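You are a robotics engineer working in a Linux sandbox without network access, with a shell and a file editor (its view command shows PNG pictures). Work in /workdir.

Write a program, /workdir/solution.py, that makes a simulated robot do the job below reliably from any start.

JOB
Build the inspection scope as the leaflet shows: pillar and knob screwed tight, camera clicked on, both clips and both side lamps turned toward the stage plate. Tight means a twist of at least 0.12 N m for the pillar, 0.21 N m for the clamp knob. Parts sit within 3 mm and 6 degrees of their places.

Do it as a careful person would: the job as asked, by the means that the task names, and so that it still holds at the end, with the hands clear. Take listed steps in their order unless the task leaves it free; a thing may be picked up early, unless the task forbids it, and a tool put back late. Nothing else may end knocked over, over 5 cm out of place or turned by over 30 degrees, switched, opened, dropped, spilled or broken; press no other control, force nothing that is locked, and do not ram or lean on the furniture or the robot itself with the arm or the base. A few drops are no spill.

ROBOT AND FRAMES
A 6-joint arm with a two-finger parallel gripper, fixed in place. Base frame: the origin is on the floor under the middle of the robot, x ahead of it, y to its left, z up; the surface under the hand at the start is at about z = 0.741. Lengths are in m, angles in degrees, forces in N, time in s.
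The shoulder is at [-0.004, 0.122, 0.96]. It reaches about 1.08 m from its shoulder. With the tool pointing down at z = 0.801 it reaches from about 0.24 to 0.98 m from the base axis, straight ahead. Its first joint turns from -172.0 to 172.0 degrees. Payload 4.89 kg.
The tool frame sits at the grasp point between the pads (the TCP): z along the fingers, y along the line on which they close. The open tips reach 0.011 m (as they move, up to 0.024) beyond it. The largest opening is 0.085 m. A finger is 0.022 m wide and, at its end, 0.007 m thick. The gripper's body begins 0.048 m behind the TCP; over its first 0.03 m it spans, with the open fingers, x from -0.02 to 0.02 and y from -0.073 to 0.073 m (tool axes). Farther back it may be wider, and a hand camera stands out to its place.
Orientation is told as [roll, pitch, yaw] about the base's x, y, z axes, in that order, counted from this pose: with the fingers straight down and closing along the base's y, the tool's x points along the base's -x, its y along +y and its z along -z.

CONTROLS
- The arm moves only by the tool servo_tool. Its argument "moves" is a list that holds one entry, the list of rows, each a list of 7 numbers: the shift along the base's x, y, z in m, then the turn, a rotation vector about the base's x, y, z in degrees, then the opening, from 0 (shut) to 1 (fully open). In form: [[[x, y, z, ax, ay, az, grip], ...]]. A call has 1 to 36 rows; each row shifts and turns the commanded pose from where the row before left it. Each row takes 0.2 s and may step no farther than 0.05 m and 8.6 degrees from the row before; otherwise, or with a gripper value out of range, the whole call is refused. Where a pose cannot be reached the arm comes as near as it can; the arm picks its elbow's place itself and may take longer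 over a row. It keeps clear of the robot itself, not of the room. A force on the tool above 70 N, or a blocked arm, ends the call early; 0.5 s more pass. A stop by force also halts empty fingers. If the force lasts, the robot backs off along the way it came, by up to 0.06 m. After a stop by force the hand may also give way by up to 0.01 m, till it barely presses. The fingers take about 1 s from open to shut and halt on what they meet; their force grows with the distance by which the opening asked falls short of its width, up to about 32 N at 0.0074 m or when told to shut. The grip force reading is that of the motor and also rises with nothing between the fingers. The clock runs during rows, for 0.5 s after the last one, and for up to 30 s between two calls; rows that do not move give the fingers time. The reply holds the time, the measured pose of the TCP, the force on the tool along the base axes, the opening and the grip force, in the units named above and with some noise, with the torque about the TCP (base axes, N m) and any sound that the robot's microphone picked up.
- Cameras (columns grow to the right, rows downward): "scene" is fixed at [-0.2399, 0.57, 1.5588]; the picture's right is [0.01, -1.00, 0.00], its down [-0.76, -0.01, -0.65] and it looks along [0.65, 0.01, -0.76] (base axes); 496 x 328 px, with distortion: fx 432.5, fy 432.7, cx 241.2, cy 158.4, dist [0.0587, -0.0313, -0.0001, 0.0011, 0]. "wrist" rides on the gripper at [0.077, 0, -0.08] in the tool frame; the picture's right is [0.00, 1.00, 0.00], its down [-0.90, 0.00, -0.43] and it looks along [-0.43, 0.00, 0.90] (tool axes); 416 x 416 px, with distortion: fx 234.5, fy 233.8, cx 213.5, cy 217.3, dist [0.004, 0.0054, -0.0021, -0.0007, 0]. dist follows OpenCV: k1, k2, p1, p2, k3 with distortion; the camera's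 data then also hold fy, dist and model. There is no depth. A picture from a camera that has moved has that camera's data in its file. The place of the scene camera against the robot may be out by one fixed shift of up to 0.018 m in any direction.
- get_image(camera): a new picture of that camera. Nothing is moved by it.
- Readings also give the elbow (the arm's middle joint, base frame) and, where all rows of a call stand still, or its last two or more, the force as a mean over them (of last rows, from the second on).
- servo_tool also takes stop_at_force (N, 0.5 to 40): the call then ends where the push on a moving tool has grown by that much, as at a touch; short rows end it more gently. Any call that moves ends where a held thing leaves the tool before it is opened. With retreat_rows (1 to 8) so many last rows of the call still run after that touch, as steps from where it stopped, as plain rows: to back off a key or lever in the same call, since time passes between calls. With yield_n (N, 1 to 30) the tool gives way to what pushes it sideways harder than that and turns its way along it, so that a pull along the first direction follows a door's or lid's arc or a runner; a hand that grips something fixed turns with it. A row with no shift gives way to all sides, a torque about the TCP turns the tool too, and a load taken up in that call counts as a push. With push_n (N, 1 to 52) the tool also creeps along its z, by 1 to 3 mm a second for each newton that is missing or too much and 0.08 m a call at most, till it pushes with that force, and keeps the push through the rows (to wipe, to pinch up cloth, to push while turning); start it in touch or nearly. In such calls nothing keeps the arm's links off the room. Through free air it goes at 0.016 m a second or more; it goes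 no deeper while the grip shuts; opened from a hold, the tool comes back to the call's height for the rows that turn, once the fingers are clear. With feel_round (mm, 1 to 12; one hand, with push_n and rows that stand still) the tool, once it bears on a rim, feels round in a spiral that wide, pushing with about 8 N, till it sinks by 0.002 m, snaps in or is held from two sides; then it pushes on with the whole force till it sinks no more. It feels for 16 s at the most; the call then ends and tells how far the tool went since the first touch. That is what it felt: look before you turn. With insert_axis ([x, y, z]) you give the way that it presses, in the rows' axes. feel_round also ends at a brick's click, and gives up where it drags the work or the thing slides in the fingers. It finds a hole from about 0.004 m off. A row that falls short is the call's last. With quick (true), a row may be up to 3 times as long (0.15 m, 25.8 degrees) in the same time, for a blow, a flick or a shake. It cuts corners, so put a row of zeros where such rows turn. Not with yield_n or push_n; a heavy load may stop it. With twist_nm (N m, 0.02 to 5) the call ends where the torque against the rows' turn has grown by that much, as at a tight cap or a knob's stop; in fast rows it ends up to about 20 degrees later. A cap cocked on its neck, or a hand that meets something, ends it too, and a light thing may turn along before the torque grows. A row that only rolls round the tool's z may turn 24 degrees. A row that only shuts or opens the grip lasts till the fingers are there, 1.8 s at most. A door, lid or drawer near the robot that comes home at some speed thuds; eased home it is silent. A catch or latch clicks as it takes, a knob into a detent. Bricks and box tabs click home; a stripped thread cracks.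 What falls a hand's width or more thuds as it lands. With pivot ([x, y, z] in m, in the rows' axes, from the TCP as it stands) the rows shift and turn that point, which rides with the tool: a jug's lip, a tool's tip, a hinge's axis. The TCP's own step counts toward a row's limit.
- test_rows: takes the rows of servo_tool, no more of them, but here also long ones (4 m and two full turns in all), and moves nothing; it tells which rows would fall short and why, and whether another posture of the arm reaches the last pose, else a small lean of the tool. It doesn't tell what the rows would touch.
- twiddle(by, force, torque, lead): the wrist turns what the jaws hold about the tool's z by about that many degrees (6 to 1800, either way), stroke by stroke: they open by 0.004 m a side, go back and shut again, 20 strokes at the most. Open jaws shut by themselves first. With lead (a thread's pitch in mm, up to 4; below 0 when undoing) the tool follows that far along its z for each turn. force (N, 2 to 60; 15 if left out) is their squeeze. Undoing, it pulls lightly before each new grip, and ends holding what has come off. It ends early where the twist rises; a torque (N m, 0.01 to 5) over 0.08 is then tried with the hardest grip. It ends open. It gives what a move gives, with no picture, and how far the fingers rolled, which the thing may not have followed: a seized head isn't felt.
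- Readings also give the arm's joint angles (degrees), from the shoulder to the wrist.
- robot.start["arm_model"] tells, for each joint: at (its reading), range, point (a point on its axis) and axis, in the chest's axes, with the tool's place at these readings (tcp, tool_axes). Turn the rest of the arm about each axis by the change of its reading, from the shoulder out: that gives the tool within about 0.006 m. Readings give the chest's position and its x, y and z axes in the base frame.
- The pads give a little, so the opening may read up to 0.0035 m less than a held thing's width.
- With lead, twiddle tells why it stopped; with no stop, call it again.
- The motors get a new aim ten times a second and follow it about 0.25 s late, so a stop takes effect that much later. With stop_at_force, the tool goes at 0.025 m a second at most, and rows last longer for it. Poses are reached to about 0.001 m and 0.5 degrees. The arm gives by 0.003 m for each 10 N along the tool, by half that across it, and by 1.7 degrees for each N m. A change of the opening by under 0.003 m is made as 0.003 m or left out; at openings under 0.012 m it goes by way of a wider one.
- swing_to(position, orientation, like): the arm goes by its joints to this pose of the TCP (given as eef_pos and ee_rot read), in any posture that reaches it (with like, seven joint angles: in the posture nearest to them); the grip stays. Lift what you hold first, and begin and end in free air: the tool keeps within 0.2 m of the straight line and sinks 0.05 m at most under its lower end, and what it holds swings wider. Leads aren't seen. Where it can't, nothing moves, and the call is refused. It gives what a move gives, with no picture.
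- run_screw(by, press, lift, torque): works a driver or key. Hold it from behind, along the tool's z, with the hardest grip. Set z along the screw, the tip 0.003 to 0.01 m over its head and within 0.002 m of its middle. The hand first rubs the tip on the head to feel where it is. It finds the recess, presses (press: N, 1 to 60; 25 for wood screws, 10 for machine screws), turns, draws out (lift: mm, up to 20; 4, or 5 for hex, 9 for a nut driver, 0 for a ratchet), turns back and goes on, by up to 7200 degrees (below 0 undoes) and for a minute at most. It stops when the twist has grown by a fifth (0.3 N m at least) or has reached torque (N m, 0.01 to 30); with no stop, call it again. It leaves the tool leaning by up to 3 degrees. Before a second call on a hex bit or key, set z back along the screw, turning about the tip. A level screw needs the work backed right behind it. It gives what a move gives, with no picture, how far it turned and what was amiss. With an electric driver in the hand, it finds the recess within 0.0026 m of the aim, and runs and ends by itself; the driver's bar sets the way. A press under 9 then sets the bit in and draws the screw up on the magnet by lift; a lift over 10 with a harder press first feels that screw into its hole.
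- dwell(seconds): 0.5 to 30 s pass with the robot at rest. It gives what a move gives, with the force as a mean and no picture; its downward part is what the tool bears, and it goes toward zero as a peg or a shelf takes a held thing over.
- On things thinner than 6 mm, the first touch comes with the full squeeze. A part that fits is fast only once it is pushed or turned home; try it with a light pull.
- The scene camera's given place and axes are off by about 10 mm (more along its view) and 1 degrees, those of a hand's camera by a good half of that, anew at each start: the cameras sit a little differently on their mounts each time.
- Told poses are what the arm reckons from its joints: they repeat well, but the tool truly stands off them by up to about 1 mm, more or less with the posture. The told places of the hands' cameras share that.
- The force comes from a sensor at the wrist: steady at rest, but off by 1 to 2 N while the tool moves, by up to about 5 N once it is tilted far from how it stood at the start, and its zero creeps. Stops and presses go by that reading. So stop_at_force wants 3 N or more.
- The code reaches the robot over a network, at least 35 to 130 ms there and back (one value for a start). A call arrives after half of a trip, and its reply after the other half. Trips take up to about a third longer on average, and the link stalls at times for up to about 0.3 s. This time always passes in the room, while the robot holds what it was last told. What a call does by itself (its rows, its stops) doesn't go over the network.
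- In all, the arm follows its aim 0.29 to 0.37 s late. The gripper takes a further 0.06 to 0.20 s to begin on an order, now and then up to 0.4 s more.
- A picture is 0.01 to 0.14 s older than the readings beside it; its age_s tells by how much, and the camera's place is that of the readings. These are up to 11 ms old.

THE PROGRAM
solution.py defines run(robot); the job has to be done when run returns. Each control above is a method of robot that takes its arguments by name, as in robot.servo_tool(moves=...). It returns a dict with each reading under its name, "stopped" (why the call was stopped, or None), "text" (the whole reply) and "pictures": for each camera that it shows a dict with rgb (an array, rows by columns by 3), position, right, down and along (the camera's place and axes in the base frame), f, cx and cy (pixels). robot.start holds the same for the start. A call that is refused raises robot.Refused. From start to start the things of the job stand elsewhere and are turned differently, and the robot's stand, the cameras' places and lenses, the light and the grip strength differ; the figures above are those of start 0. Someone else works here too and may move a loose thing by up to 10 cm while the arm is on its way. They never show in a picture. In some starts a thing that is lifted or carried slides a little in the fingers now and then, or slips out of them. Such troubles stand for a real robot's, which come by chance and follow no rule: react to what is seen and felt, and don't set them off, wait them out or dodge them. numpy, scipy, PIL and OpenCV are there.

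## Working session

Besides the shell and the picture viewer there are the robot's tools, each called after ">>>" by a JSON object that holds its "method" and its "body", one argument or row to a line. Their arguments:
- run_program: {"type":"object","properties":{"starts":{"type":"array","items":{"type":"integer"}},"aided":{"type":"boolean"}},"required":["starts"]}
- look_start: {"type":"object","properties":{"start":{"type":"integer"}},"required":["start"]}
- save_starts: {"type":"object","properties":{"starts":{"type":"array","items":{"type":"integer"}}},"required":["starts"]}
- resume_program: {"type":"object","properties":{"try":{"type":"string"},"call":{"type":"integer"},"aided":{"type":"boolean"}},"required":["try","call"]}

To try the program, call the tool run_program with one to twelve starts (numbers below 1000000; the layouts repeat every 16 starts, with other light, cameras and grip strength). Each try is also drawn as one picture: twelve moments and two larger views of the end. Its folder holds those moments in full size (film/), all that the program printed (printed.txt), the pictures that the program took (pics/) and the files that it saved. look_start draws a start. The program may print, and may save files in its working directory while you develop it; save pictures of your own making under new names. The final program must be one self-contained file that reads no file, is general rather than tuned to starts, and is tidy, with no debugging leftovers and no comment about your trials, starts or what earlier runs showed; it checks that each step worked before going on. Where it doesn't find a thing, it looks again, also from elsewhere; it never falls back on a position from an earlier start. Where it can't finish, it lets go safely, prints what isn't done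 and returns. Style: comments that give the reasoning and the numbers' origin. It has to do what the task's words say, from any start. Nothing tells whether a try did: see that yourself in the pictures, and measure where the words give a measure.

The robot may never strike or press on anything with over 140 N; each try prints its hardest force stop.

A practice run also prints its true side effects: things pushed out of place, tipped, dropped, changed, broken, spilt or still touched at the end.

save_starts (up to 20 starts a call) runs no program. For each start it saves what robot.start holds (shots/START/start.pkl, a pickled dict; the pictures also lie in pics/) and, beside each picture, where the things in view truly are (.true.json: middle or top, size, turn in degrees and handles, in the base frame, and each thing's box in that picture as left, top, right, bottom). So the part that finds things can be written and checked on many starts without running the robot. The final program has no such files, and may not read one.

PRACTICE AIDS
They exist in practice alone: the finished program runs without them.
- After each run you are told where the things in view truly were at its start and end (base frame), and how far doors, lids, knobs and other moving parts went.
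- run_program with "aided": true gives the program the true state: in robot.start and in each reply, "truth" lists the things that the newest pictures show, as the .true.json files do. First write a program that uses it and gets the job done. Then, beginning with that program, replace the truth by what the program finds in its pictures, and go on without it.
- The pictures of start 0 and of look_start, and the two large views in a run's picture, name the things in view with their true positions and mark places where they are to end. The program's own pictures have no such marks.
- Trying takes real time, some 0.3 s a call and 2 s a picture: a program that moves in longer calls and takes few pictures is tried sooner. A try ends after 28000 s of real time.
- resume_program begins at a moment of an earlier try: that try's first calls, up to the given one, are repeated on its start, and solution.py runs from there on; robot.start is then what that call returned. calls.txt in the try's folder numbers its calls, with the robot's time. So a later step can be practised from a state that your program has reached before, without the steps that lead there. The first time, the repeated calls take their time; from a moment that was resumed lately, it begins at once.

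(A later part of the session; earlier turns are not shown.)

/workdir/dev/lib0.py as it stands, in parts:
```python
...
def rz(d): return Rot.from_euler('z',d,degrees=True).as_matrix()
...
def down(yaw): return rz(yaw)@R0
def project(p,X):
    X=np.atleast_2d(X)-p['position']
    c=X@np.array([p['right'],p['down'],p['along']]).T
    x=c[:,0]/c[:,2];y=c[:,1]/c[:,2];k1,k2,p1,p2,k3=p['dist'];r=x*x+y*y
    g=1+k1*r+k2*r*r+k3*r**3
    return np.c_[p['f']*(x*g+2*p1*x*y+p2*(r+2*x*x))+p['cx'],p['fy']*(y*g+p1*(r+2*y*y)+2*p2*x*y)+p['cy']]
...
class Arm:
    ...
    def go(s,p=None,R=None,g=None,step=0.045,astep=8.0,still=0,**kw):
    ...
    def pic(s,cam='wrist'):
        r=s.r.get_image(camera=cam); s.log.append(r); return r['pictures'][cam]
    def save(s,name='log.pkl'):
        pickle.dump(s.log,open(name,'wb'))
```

View /workdir/v/a.png

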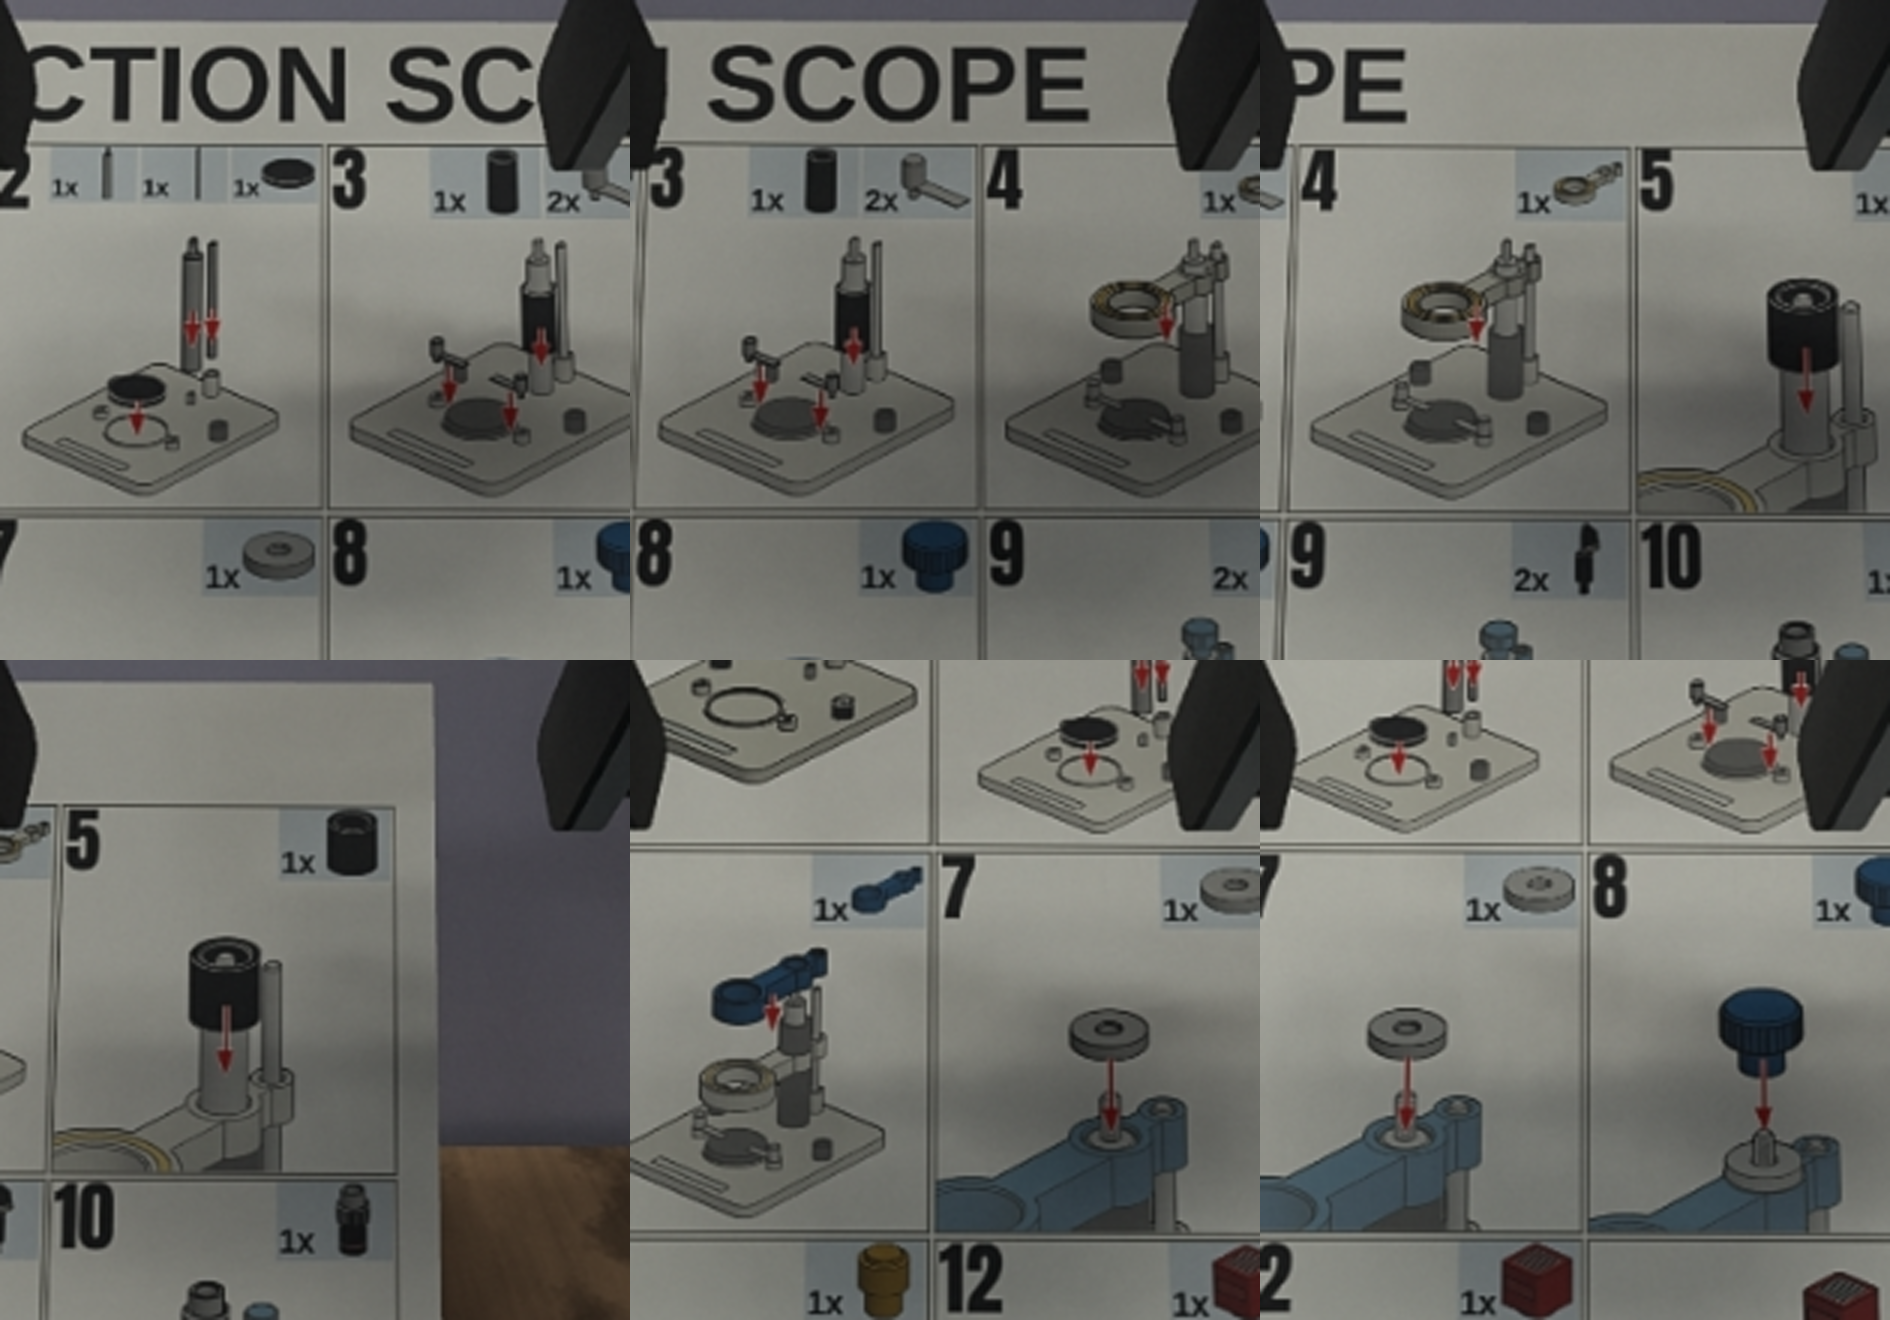

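View /workdir/v/b.png

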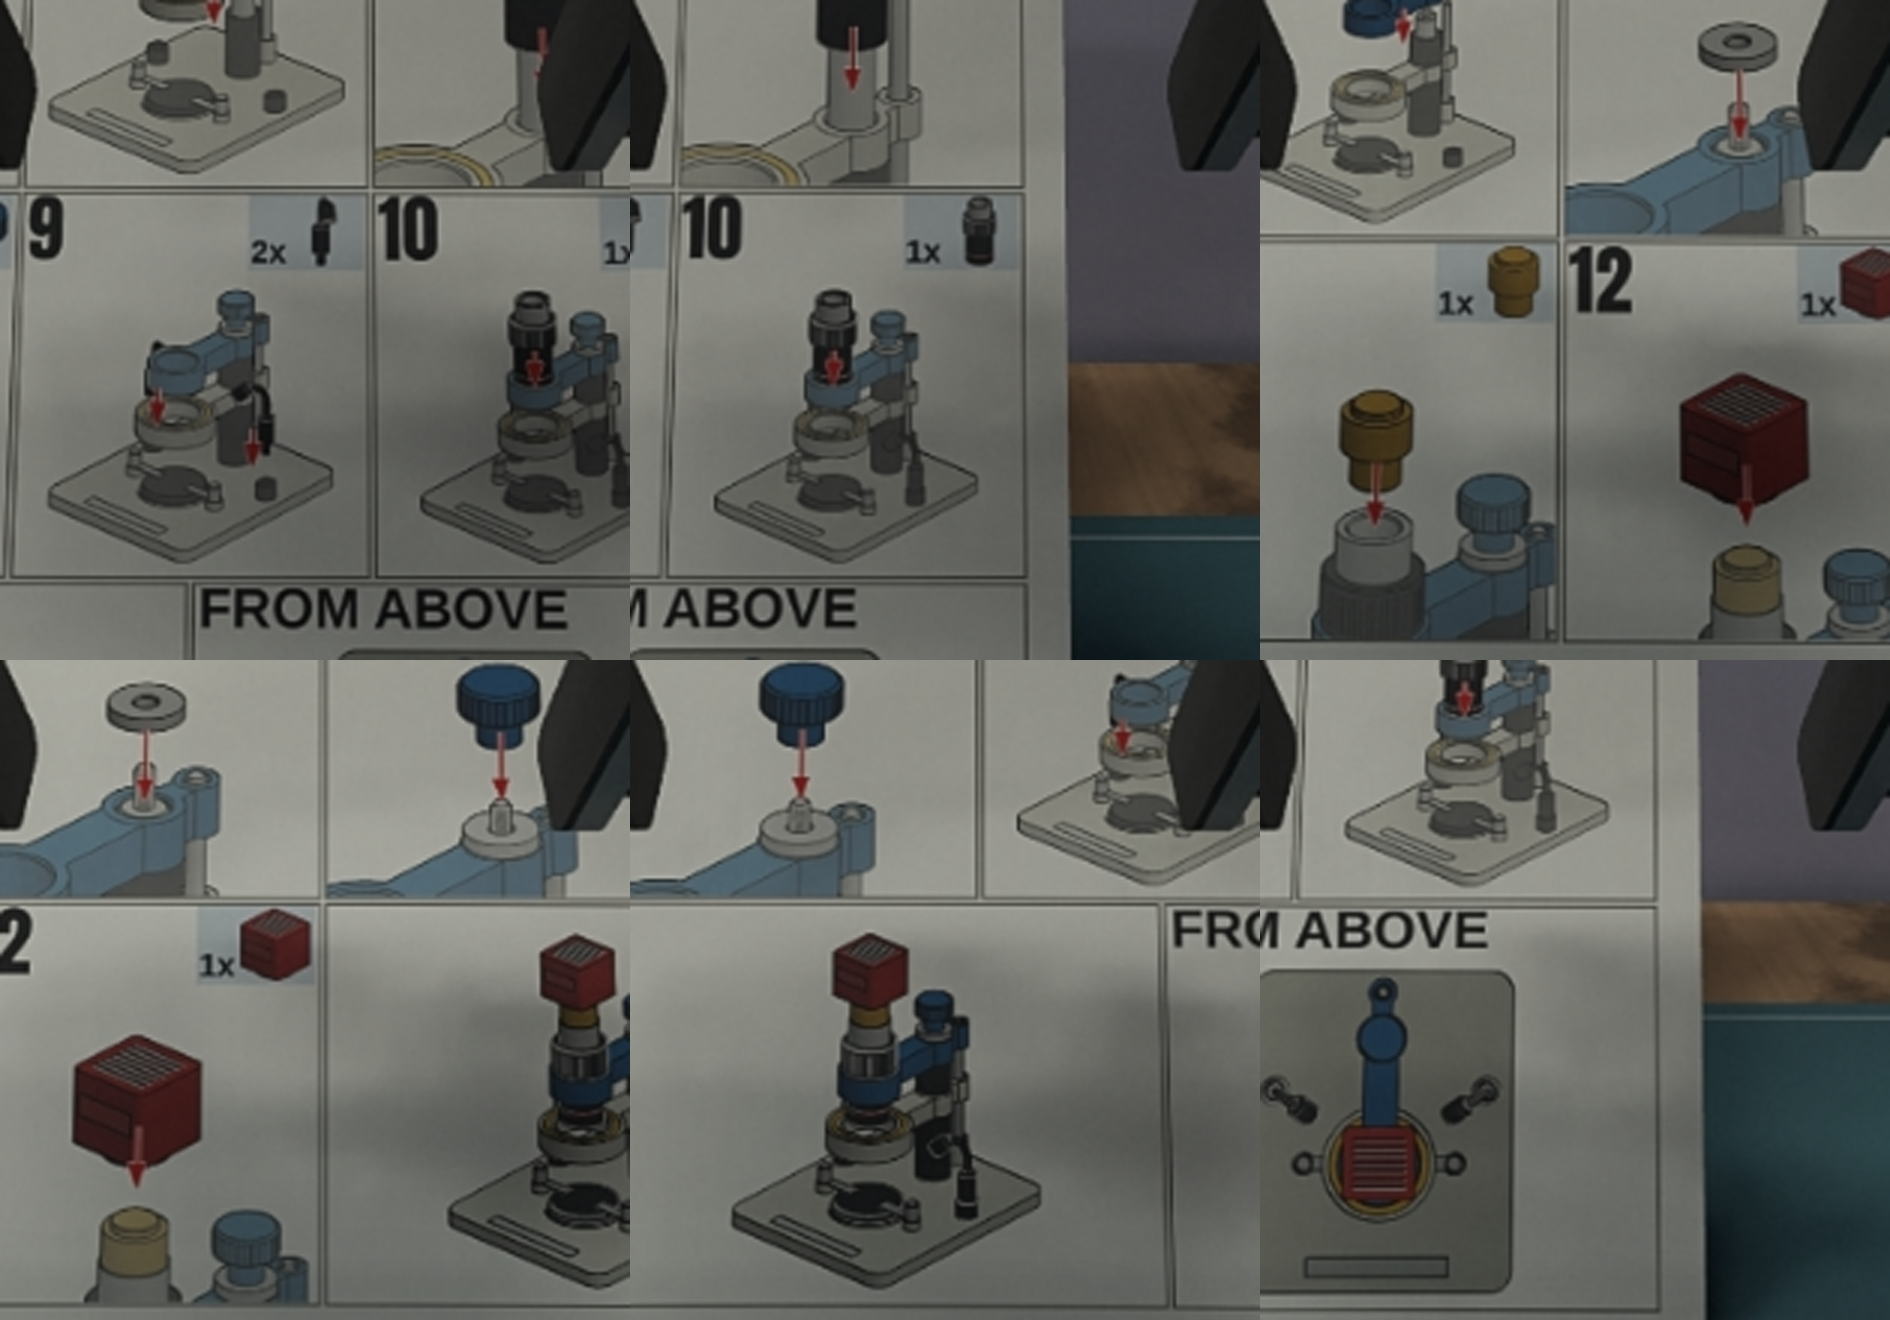

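```bash
cd /workdir; cat dev/lib0.py > solution.py; cat >> solution.py <<'EOF'
def run(robot):
    a=Arm(robot)
    t0=time.time()
    T=robot.start['truth']
    print(T[:2])
    def view(c,yaw,h,off=0.045):
        R=down(yaw); f=rz(yaw)@[1,0,0]
        p=np.array([c[0],c[1],h])+f*(0.077-off)
        a.go(p,R,still=2); a.pic()
    a.go([0.55,0.0,1.05])
    # overview
    for c,y in (((0.62,0.25),0),((0.62,0.0),0),((0.62,-0.25),0),((0.82,-0.25),0),((0.82,0),0),((0.82,0.25),0)):
        view(c,y,1.0,0.1)
    for c,h in (((0.75,0.014),0.86),((0.778,0.279),0.80),((0.753,0.186),0.86),((0.571,0.355),0.83),((0.614,0.176),0.87),((0.522,-0.114),0.79),((0.575,-0.053),0.79),((0.897,-0.11),0.82)):
        a.go([a.p[0],a.p[1],0.93])
        view(c,0,0.93)
        for yaw in (0,60,120,-60,-120) if c[0]<0.85 else (0,30,-30):
            view(c,yaw,h)
    a.go([a.p[0],a.p[1],0.95])
    a.save()
    print(time.time()-t0)
EOF
```

```text
(no output)
```

>>> {"method": "run_program", "body": {
  "starts": [7],
  "aided": true
}}

```text
start 7: the program ran to its end; ended at 183 s after 114 calls; force stops 0; side effects: none; picture: runs/004_start7/film.png
truly, at the start (base frame, m): scope base middle [0.75, 0.014, 0.76], turned -90.0 degrees; stage plate middle [0.778, 0.279, 0.746], turned 98.0 degrees; stage clip middle [0.522, -0.114, 0.75], turned 67.0 degrees; side lamp middle [0.897, -0.11, 0.749], turned 69.0 degrees; stage clip middle [0.575, -0.053, 0.75], turned 146.0 degrees; side lamp middle [0.73, -0.255, 0.754], turned -134.0 degrees; guide rod middle [0.796, -0.258, 0.813], turned -90.0 degrees; long sleeve middle [0.494, -0.3, 0.772], turned 97.0 degrees; short sleeve middle [0.624, -0.201, 0.762], turned -1.0 degrees; ring lamp middle [0.753,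 0.186, 0.751], turned -86.0 degrees; lens arm middle [0.571, 0.355, 0.753], turned 75.0 degrees; top washer middle [0.586, -0.322, 0.757], turned -90.0 degrees; zoom lens middle [0.614, 0.176, 0.789], turned -22.0 degrees; camera adapter middle [0.958, -0.306, 0.762], turned -77.0 degrees; pillar middle [0.796, -0.322, 0.821], turned -90.0 degrees; clamp knob middle [0.729, -0.396, 0.755], turned 50.0 degrees
truly, at the end (base frame, m): scope base middle [0.75, 0.014, 0.76], turned -90.0 degrees; stage plate middle [0.778, 0.279, 0.746], turned 98.0 degrees; stage clip middle [0.522, -0.114, 0.75], turned 67.0 degrees; side lamp middle [0.897, -0.11, 0.749], turned 69.0 degrees; stage clip middle [0.575, -0.053, 0.75], turned 146.0 degrees; side lamp middle [0.73, -0.255, 0.754], turned -134.0 degrees; guide rod middle [0.796, -0.258, 0.813], turned -90.0 degrees; long sleeve middle [0.494, -0.3, 0.772], turned 97.0 degrees; short sleeve middle [0.624, -0.201, 0.762], turned -1.0 degrees; ring lamp middle [0.753, 0.186, 0.751], turned -86.0 degrees; lens arm middle [0.571, 0.355, 0.753], turned 75.0 degrees; top washer middle [0.586, -0.322, 0.757], turned -90.0 degrees; zoom lens middle [0.614, 0.176, 0.789], turned -22.0 degrees; camera adapter middle [0.958, -0.306, 0.762], turned -77.0 degrees; pillar middle [0.796, -0.322, 0.821], turned -90.0 degrees; clamp knob middle [0.729, -0.396, 0.755], turned 50.0 degrees
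[{'name': 'scope base', 'centre': [0.75, 0.014, 0.76], 'size': [0.17, 0.204, 0.036], 'yaw': -90.0, 'tilt': 0, 'foot_top_z': [0.742, 0.778]}, {'name': 'stage plate', 'centre': [0.778, 0.279, 0.746], 'size': [0.058, 0.058, 0.008], 'yaw': 98.0, 'tilt': 0, 'foot_top_z': [0.742, 0.75]}]
138.59025979042053
```

```bash
cd /workdir; cat runs/004*/printed.txt
```

```text
[{'name': 'scope base', 'centre': [0.75, 0.014, 0.76], 'size': [0.17, 0.204, 0.036], 'yaw': -90.0, 'tilt': 0, 'foot_top_z': [0.742, 0.778]}, {'name': 'stage plate', 'centre': [0.778, 0.279, 0.746], 'size': [0.058, 0.058, 0.008], 'yaw': 98.0, 'tilt': 0, 'foot_top_z': [0.742, 0.75]}]
138.59025979042053
```

```bash
cd /workdir; cat > dev/sheet.py <<'EOF'
import sys,pickle,cv2,numpy as np
sys.path.insert(0,'/workdir/dev')
from lib0 import *
def sheet(ims,cols,out):
    h=max(i.shape[0] for i in ims);w=max(i.shape[1] for i in ims)
    rows=(len(ims)+cols-1)//cols
    S=np.zeros((rows*h,cols*w,3),np.uint8)
    for k,i in enumerate(ims): S[k//cols*h:k//cols*h+i.shape[0],k%cols*w:k%cols*w+i.shape[1]]=i
    cv2.imwrite(out,S)
def crop(p,X,half,sc,gamma=0.7,label=None):
    u=project(p,X)[0] if X is not None else np.array([208,208])
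    M=np.array([[sc,0,-(u[0]-half)*sc],[0,sc,-(u[1]-half)*sc]],float)
    im=cv2.warpAffine(p['rgb'][:,:,::-1],M,(int(2*half*sc),int(2*half*sc)),flags=cv2.INTER_CUBIC)
    im=(255*(im/255.)**gamma).astype(np.uint8)
    if label is not None: cv2.putText(im,str(label),(3,18),0,0.6,(0,0,255),2)
    return im
EOF
python3 - <<'EOF'
import sys;sys.path.insert(0,'dev')
from sheet import *
L=pickle.load(open('runs/004_start7/log.pkl','rb'))
P=[r['pictures']['wrist'] for r in L]
sheet([crop(P[i],None,208,1.5,label=i) for i in range(6)],3,'v/a.png')
sheet([crop(P[i],None,208,2.2,label=i) for i in (6,7,8,10)],2,'v/b.png')
print(len(P))
EOF
```

```text
52
```

View /workdir/v/a.png

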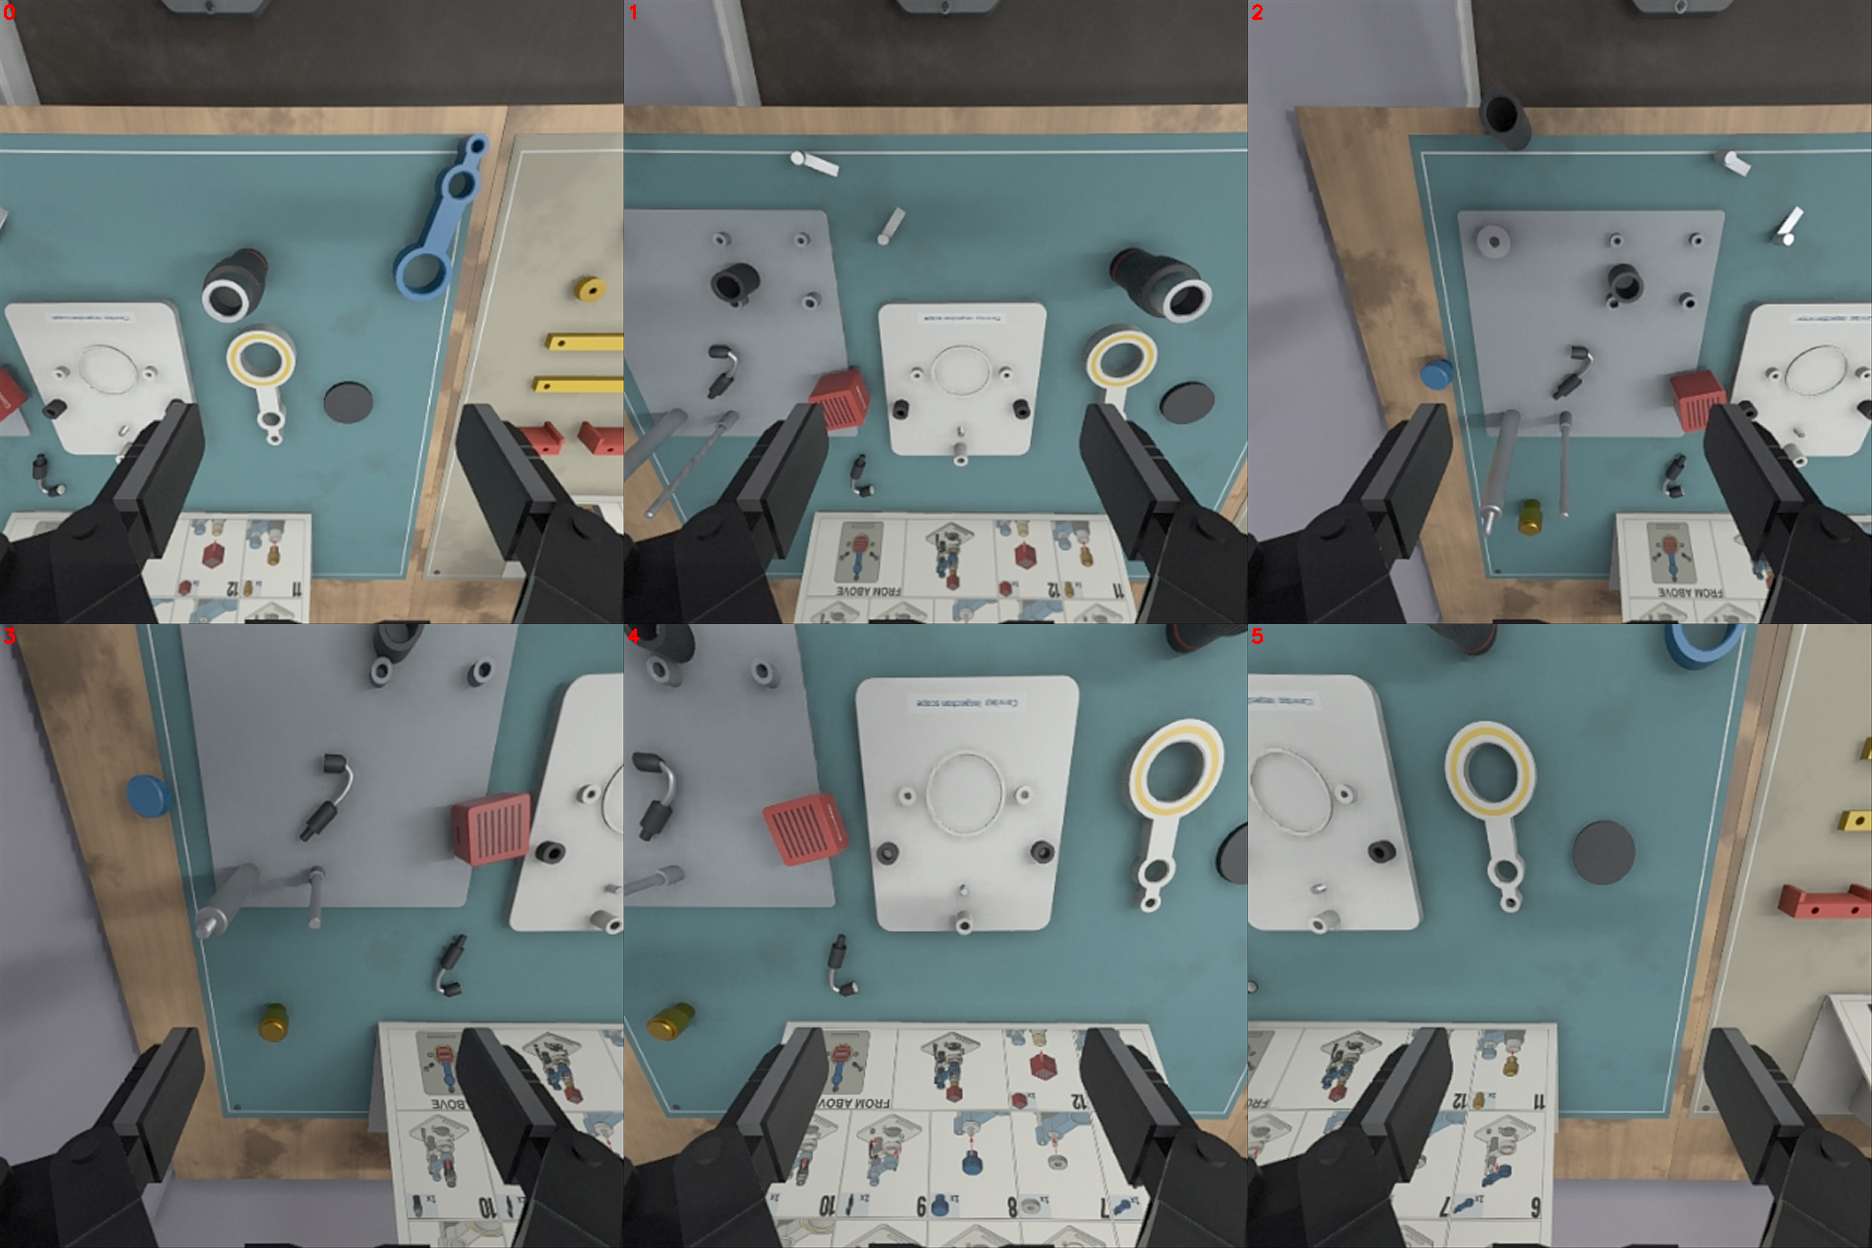

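View /workdir/v/b.png

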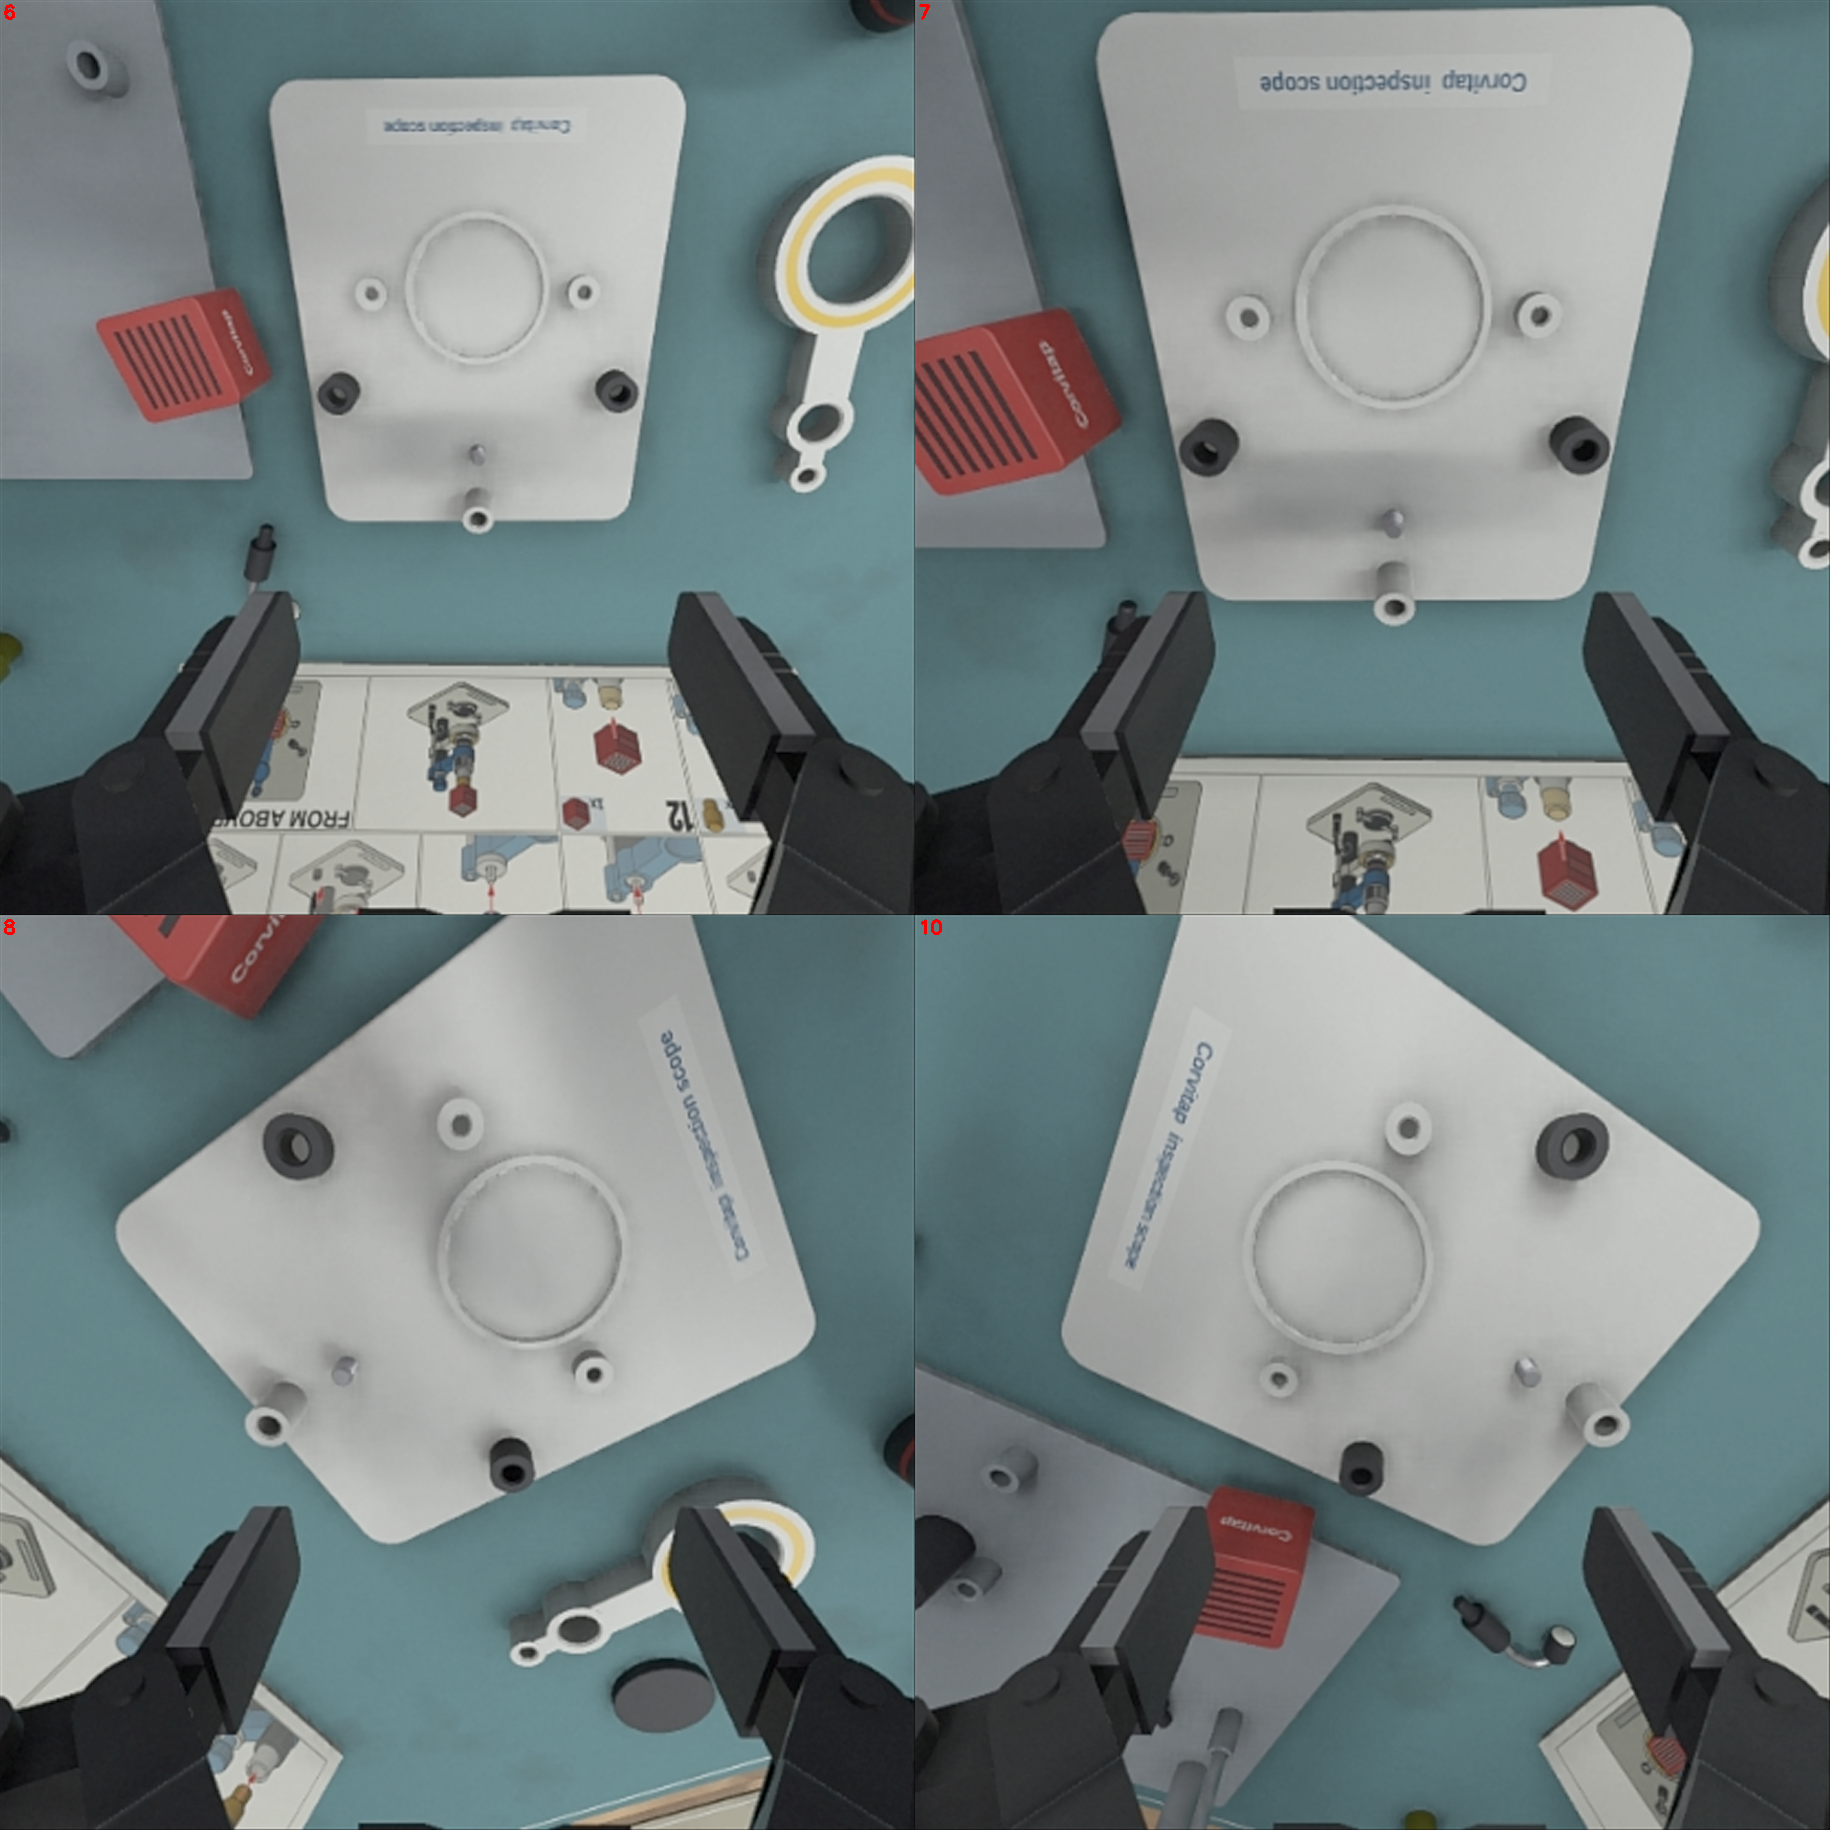

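```bash
cd /workdir; python3 - <<'EOF'
import sys;sys.path.insert(0,'dev')
from sheet import *
L=pickle.load(open('runs/004_start7/log.pkl','rb'))
P=[r['pictures']['wrist'] for r in L]
ims=[]
for k,c in ((12,(0.778,0.279,0.746)),(18,(0.753,0.186,0.751)),(24,(0.571,0.355,0.753)),(30,(0.614,0.176,0.789))):
    for j in (1,2,3,5): ims.append(crop(P[k+j],c,115,2,label=k+j))
sheet(ims,4,'v/a.png')
ims=[]
for k,c in ((36,(0.522,-0.114,0.75)),(42,(0.575,-0.053,0.75))):
    for j in (1,2,3,4): ims.append(crop(P[k+j],c,57,4,label=k+j))
for j in (48,49,50,51): ims.append(crop(P[j],(0.897,-0.11,0.749),76,3,label=j))
sheet(ims,4,'v/b.png')
EOF
```

```text
(no output)
```

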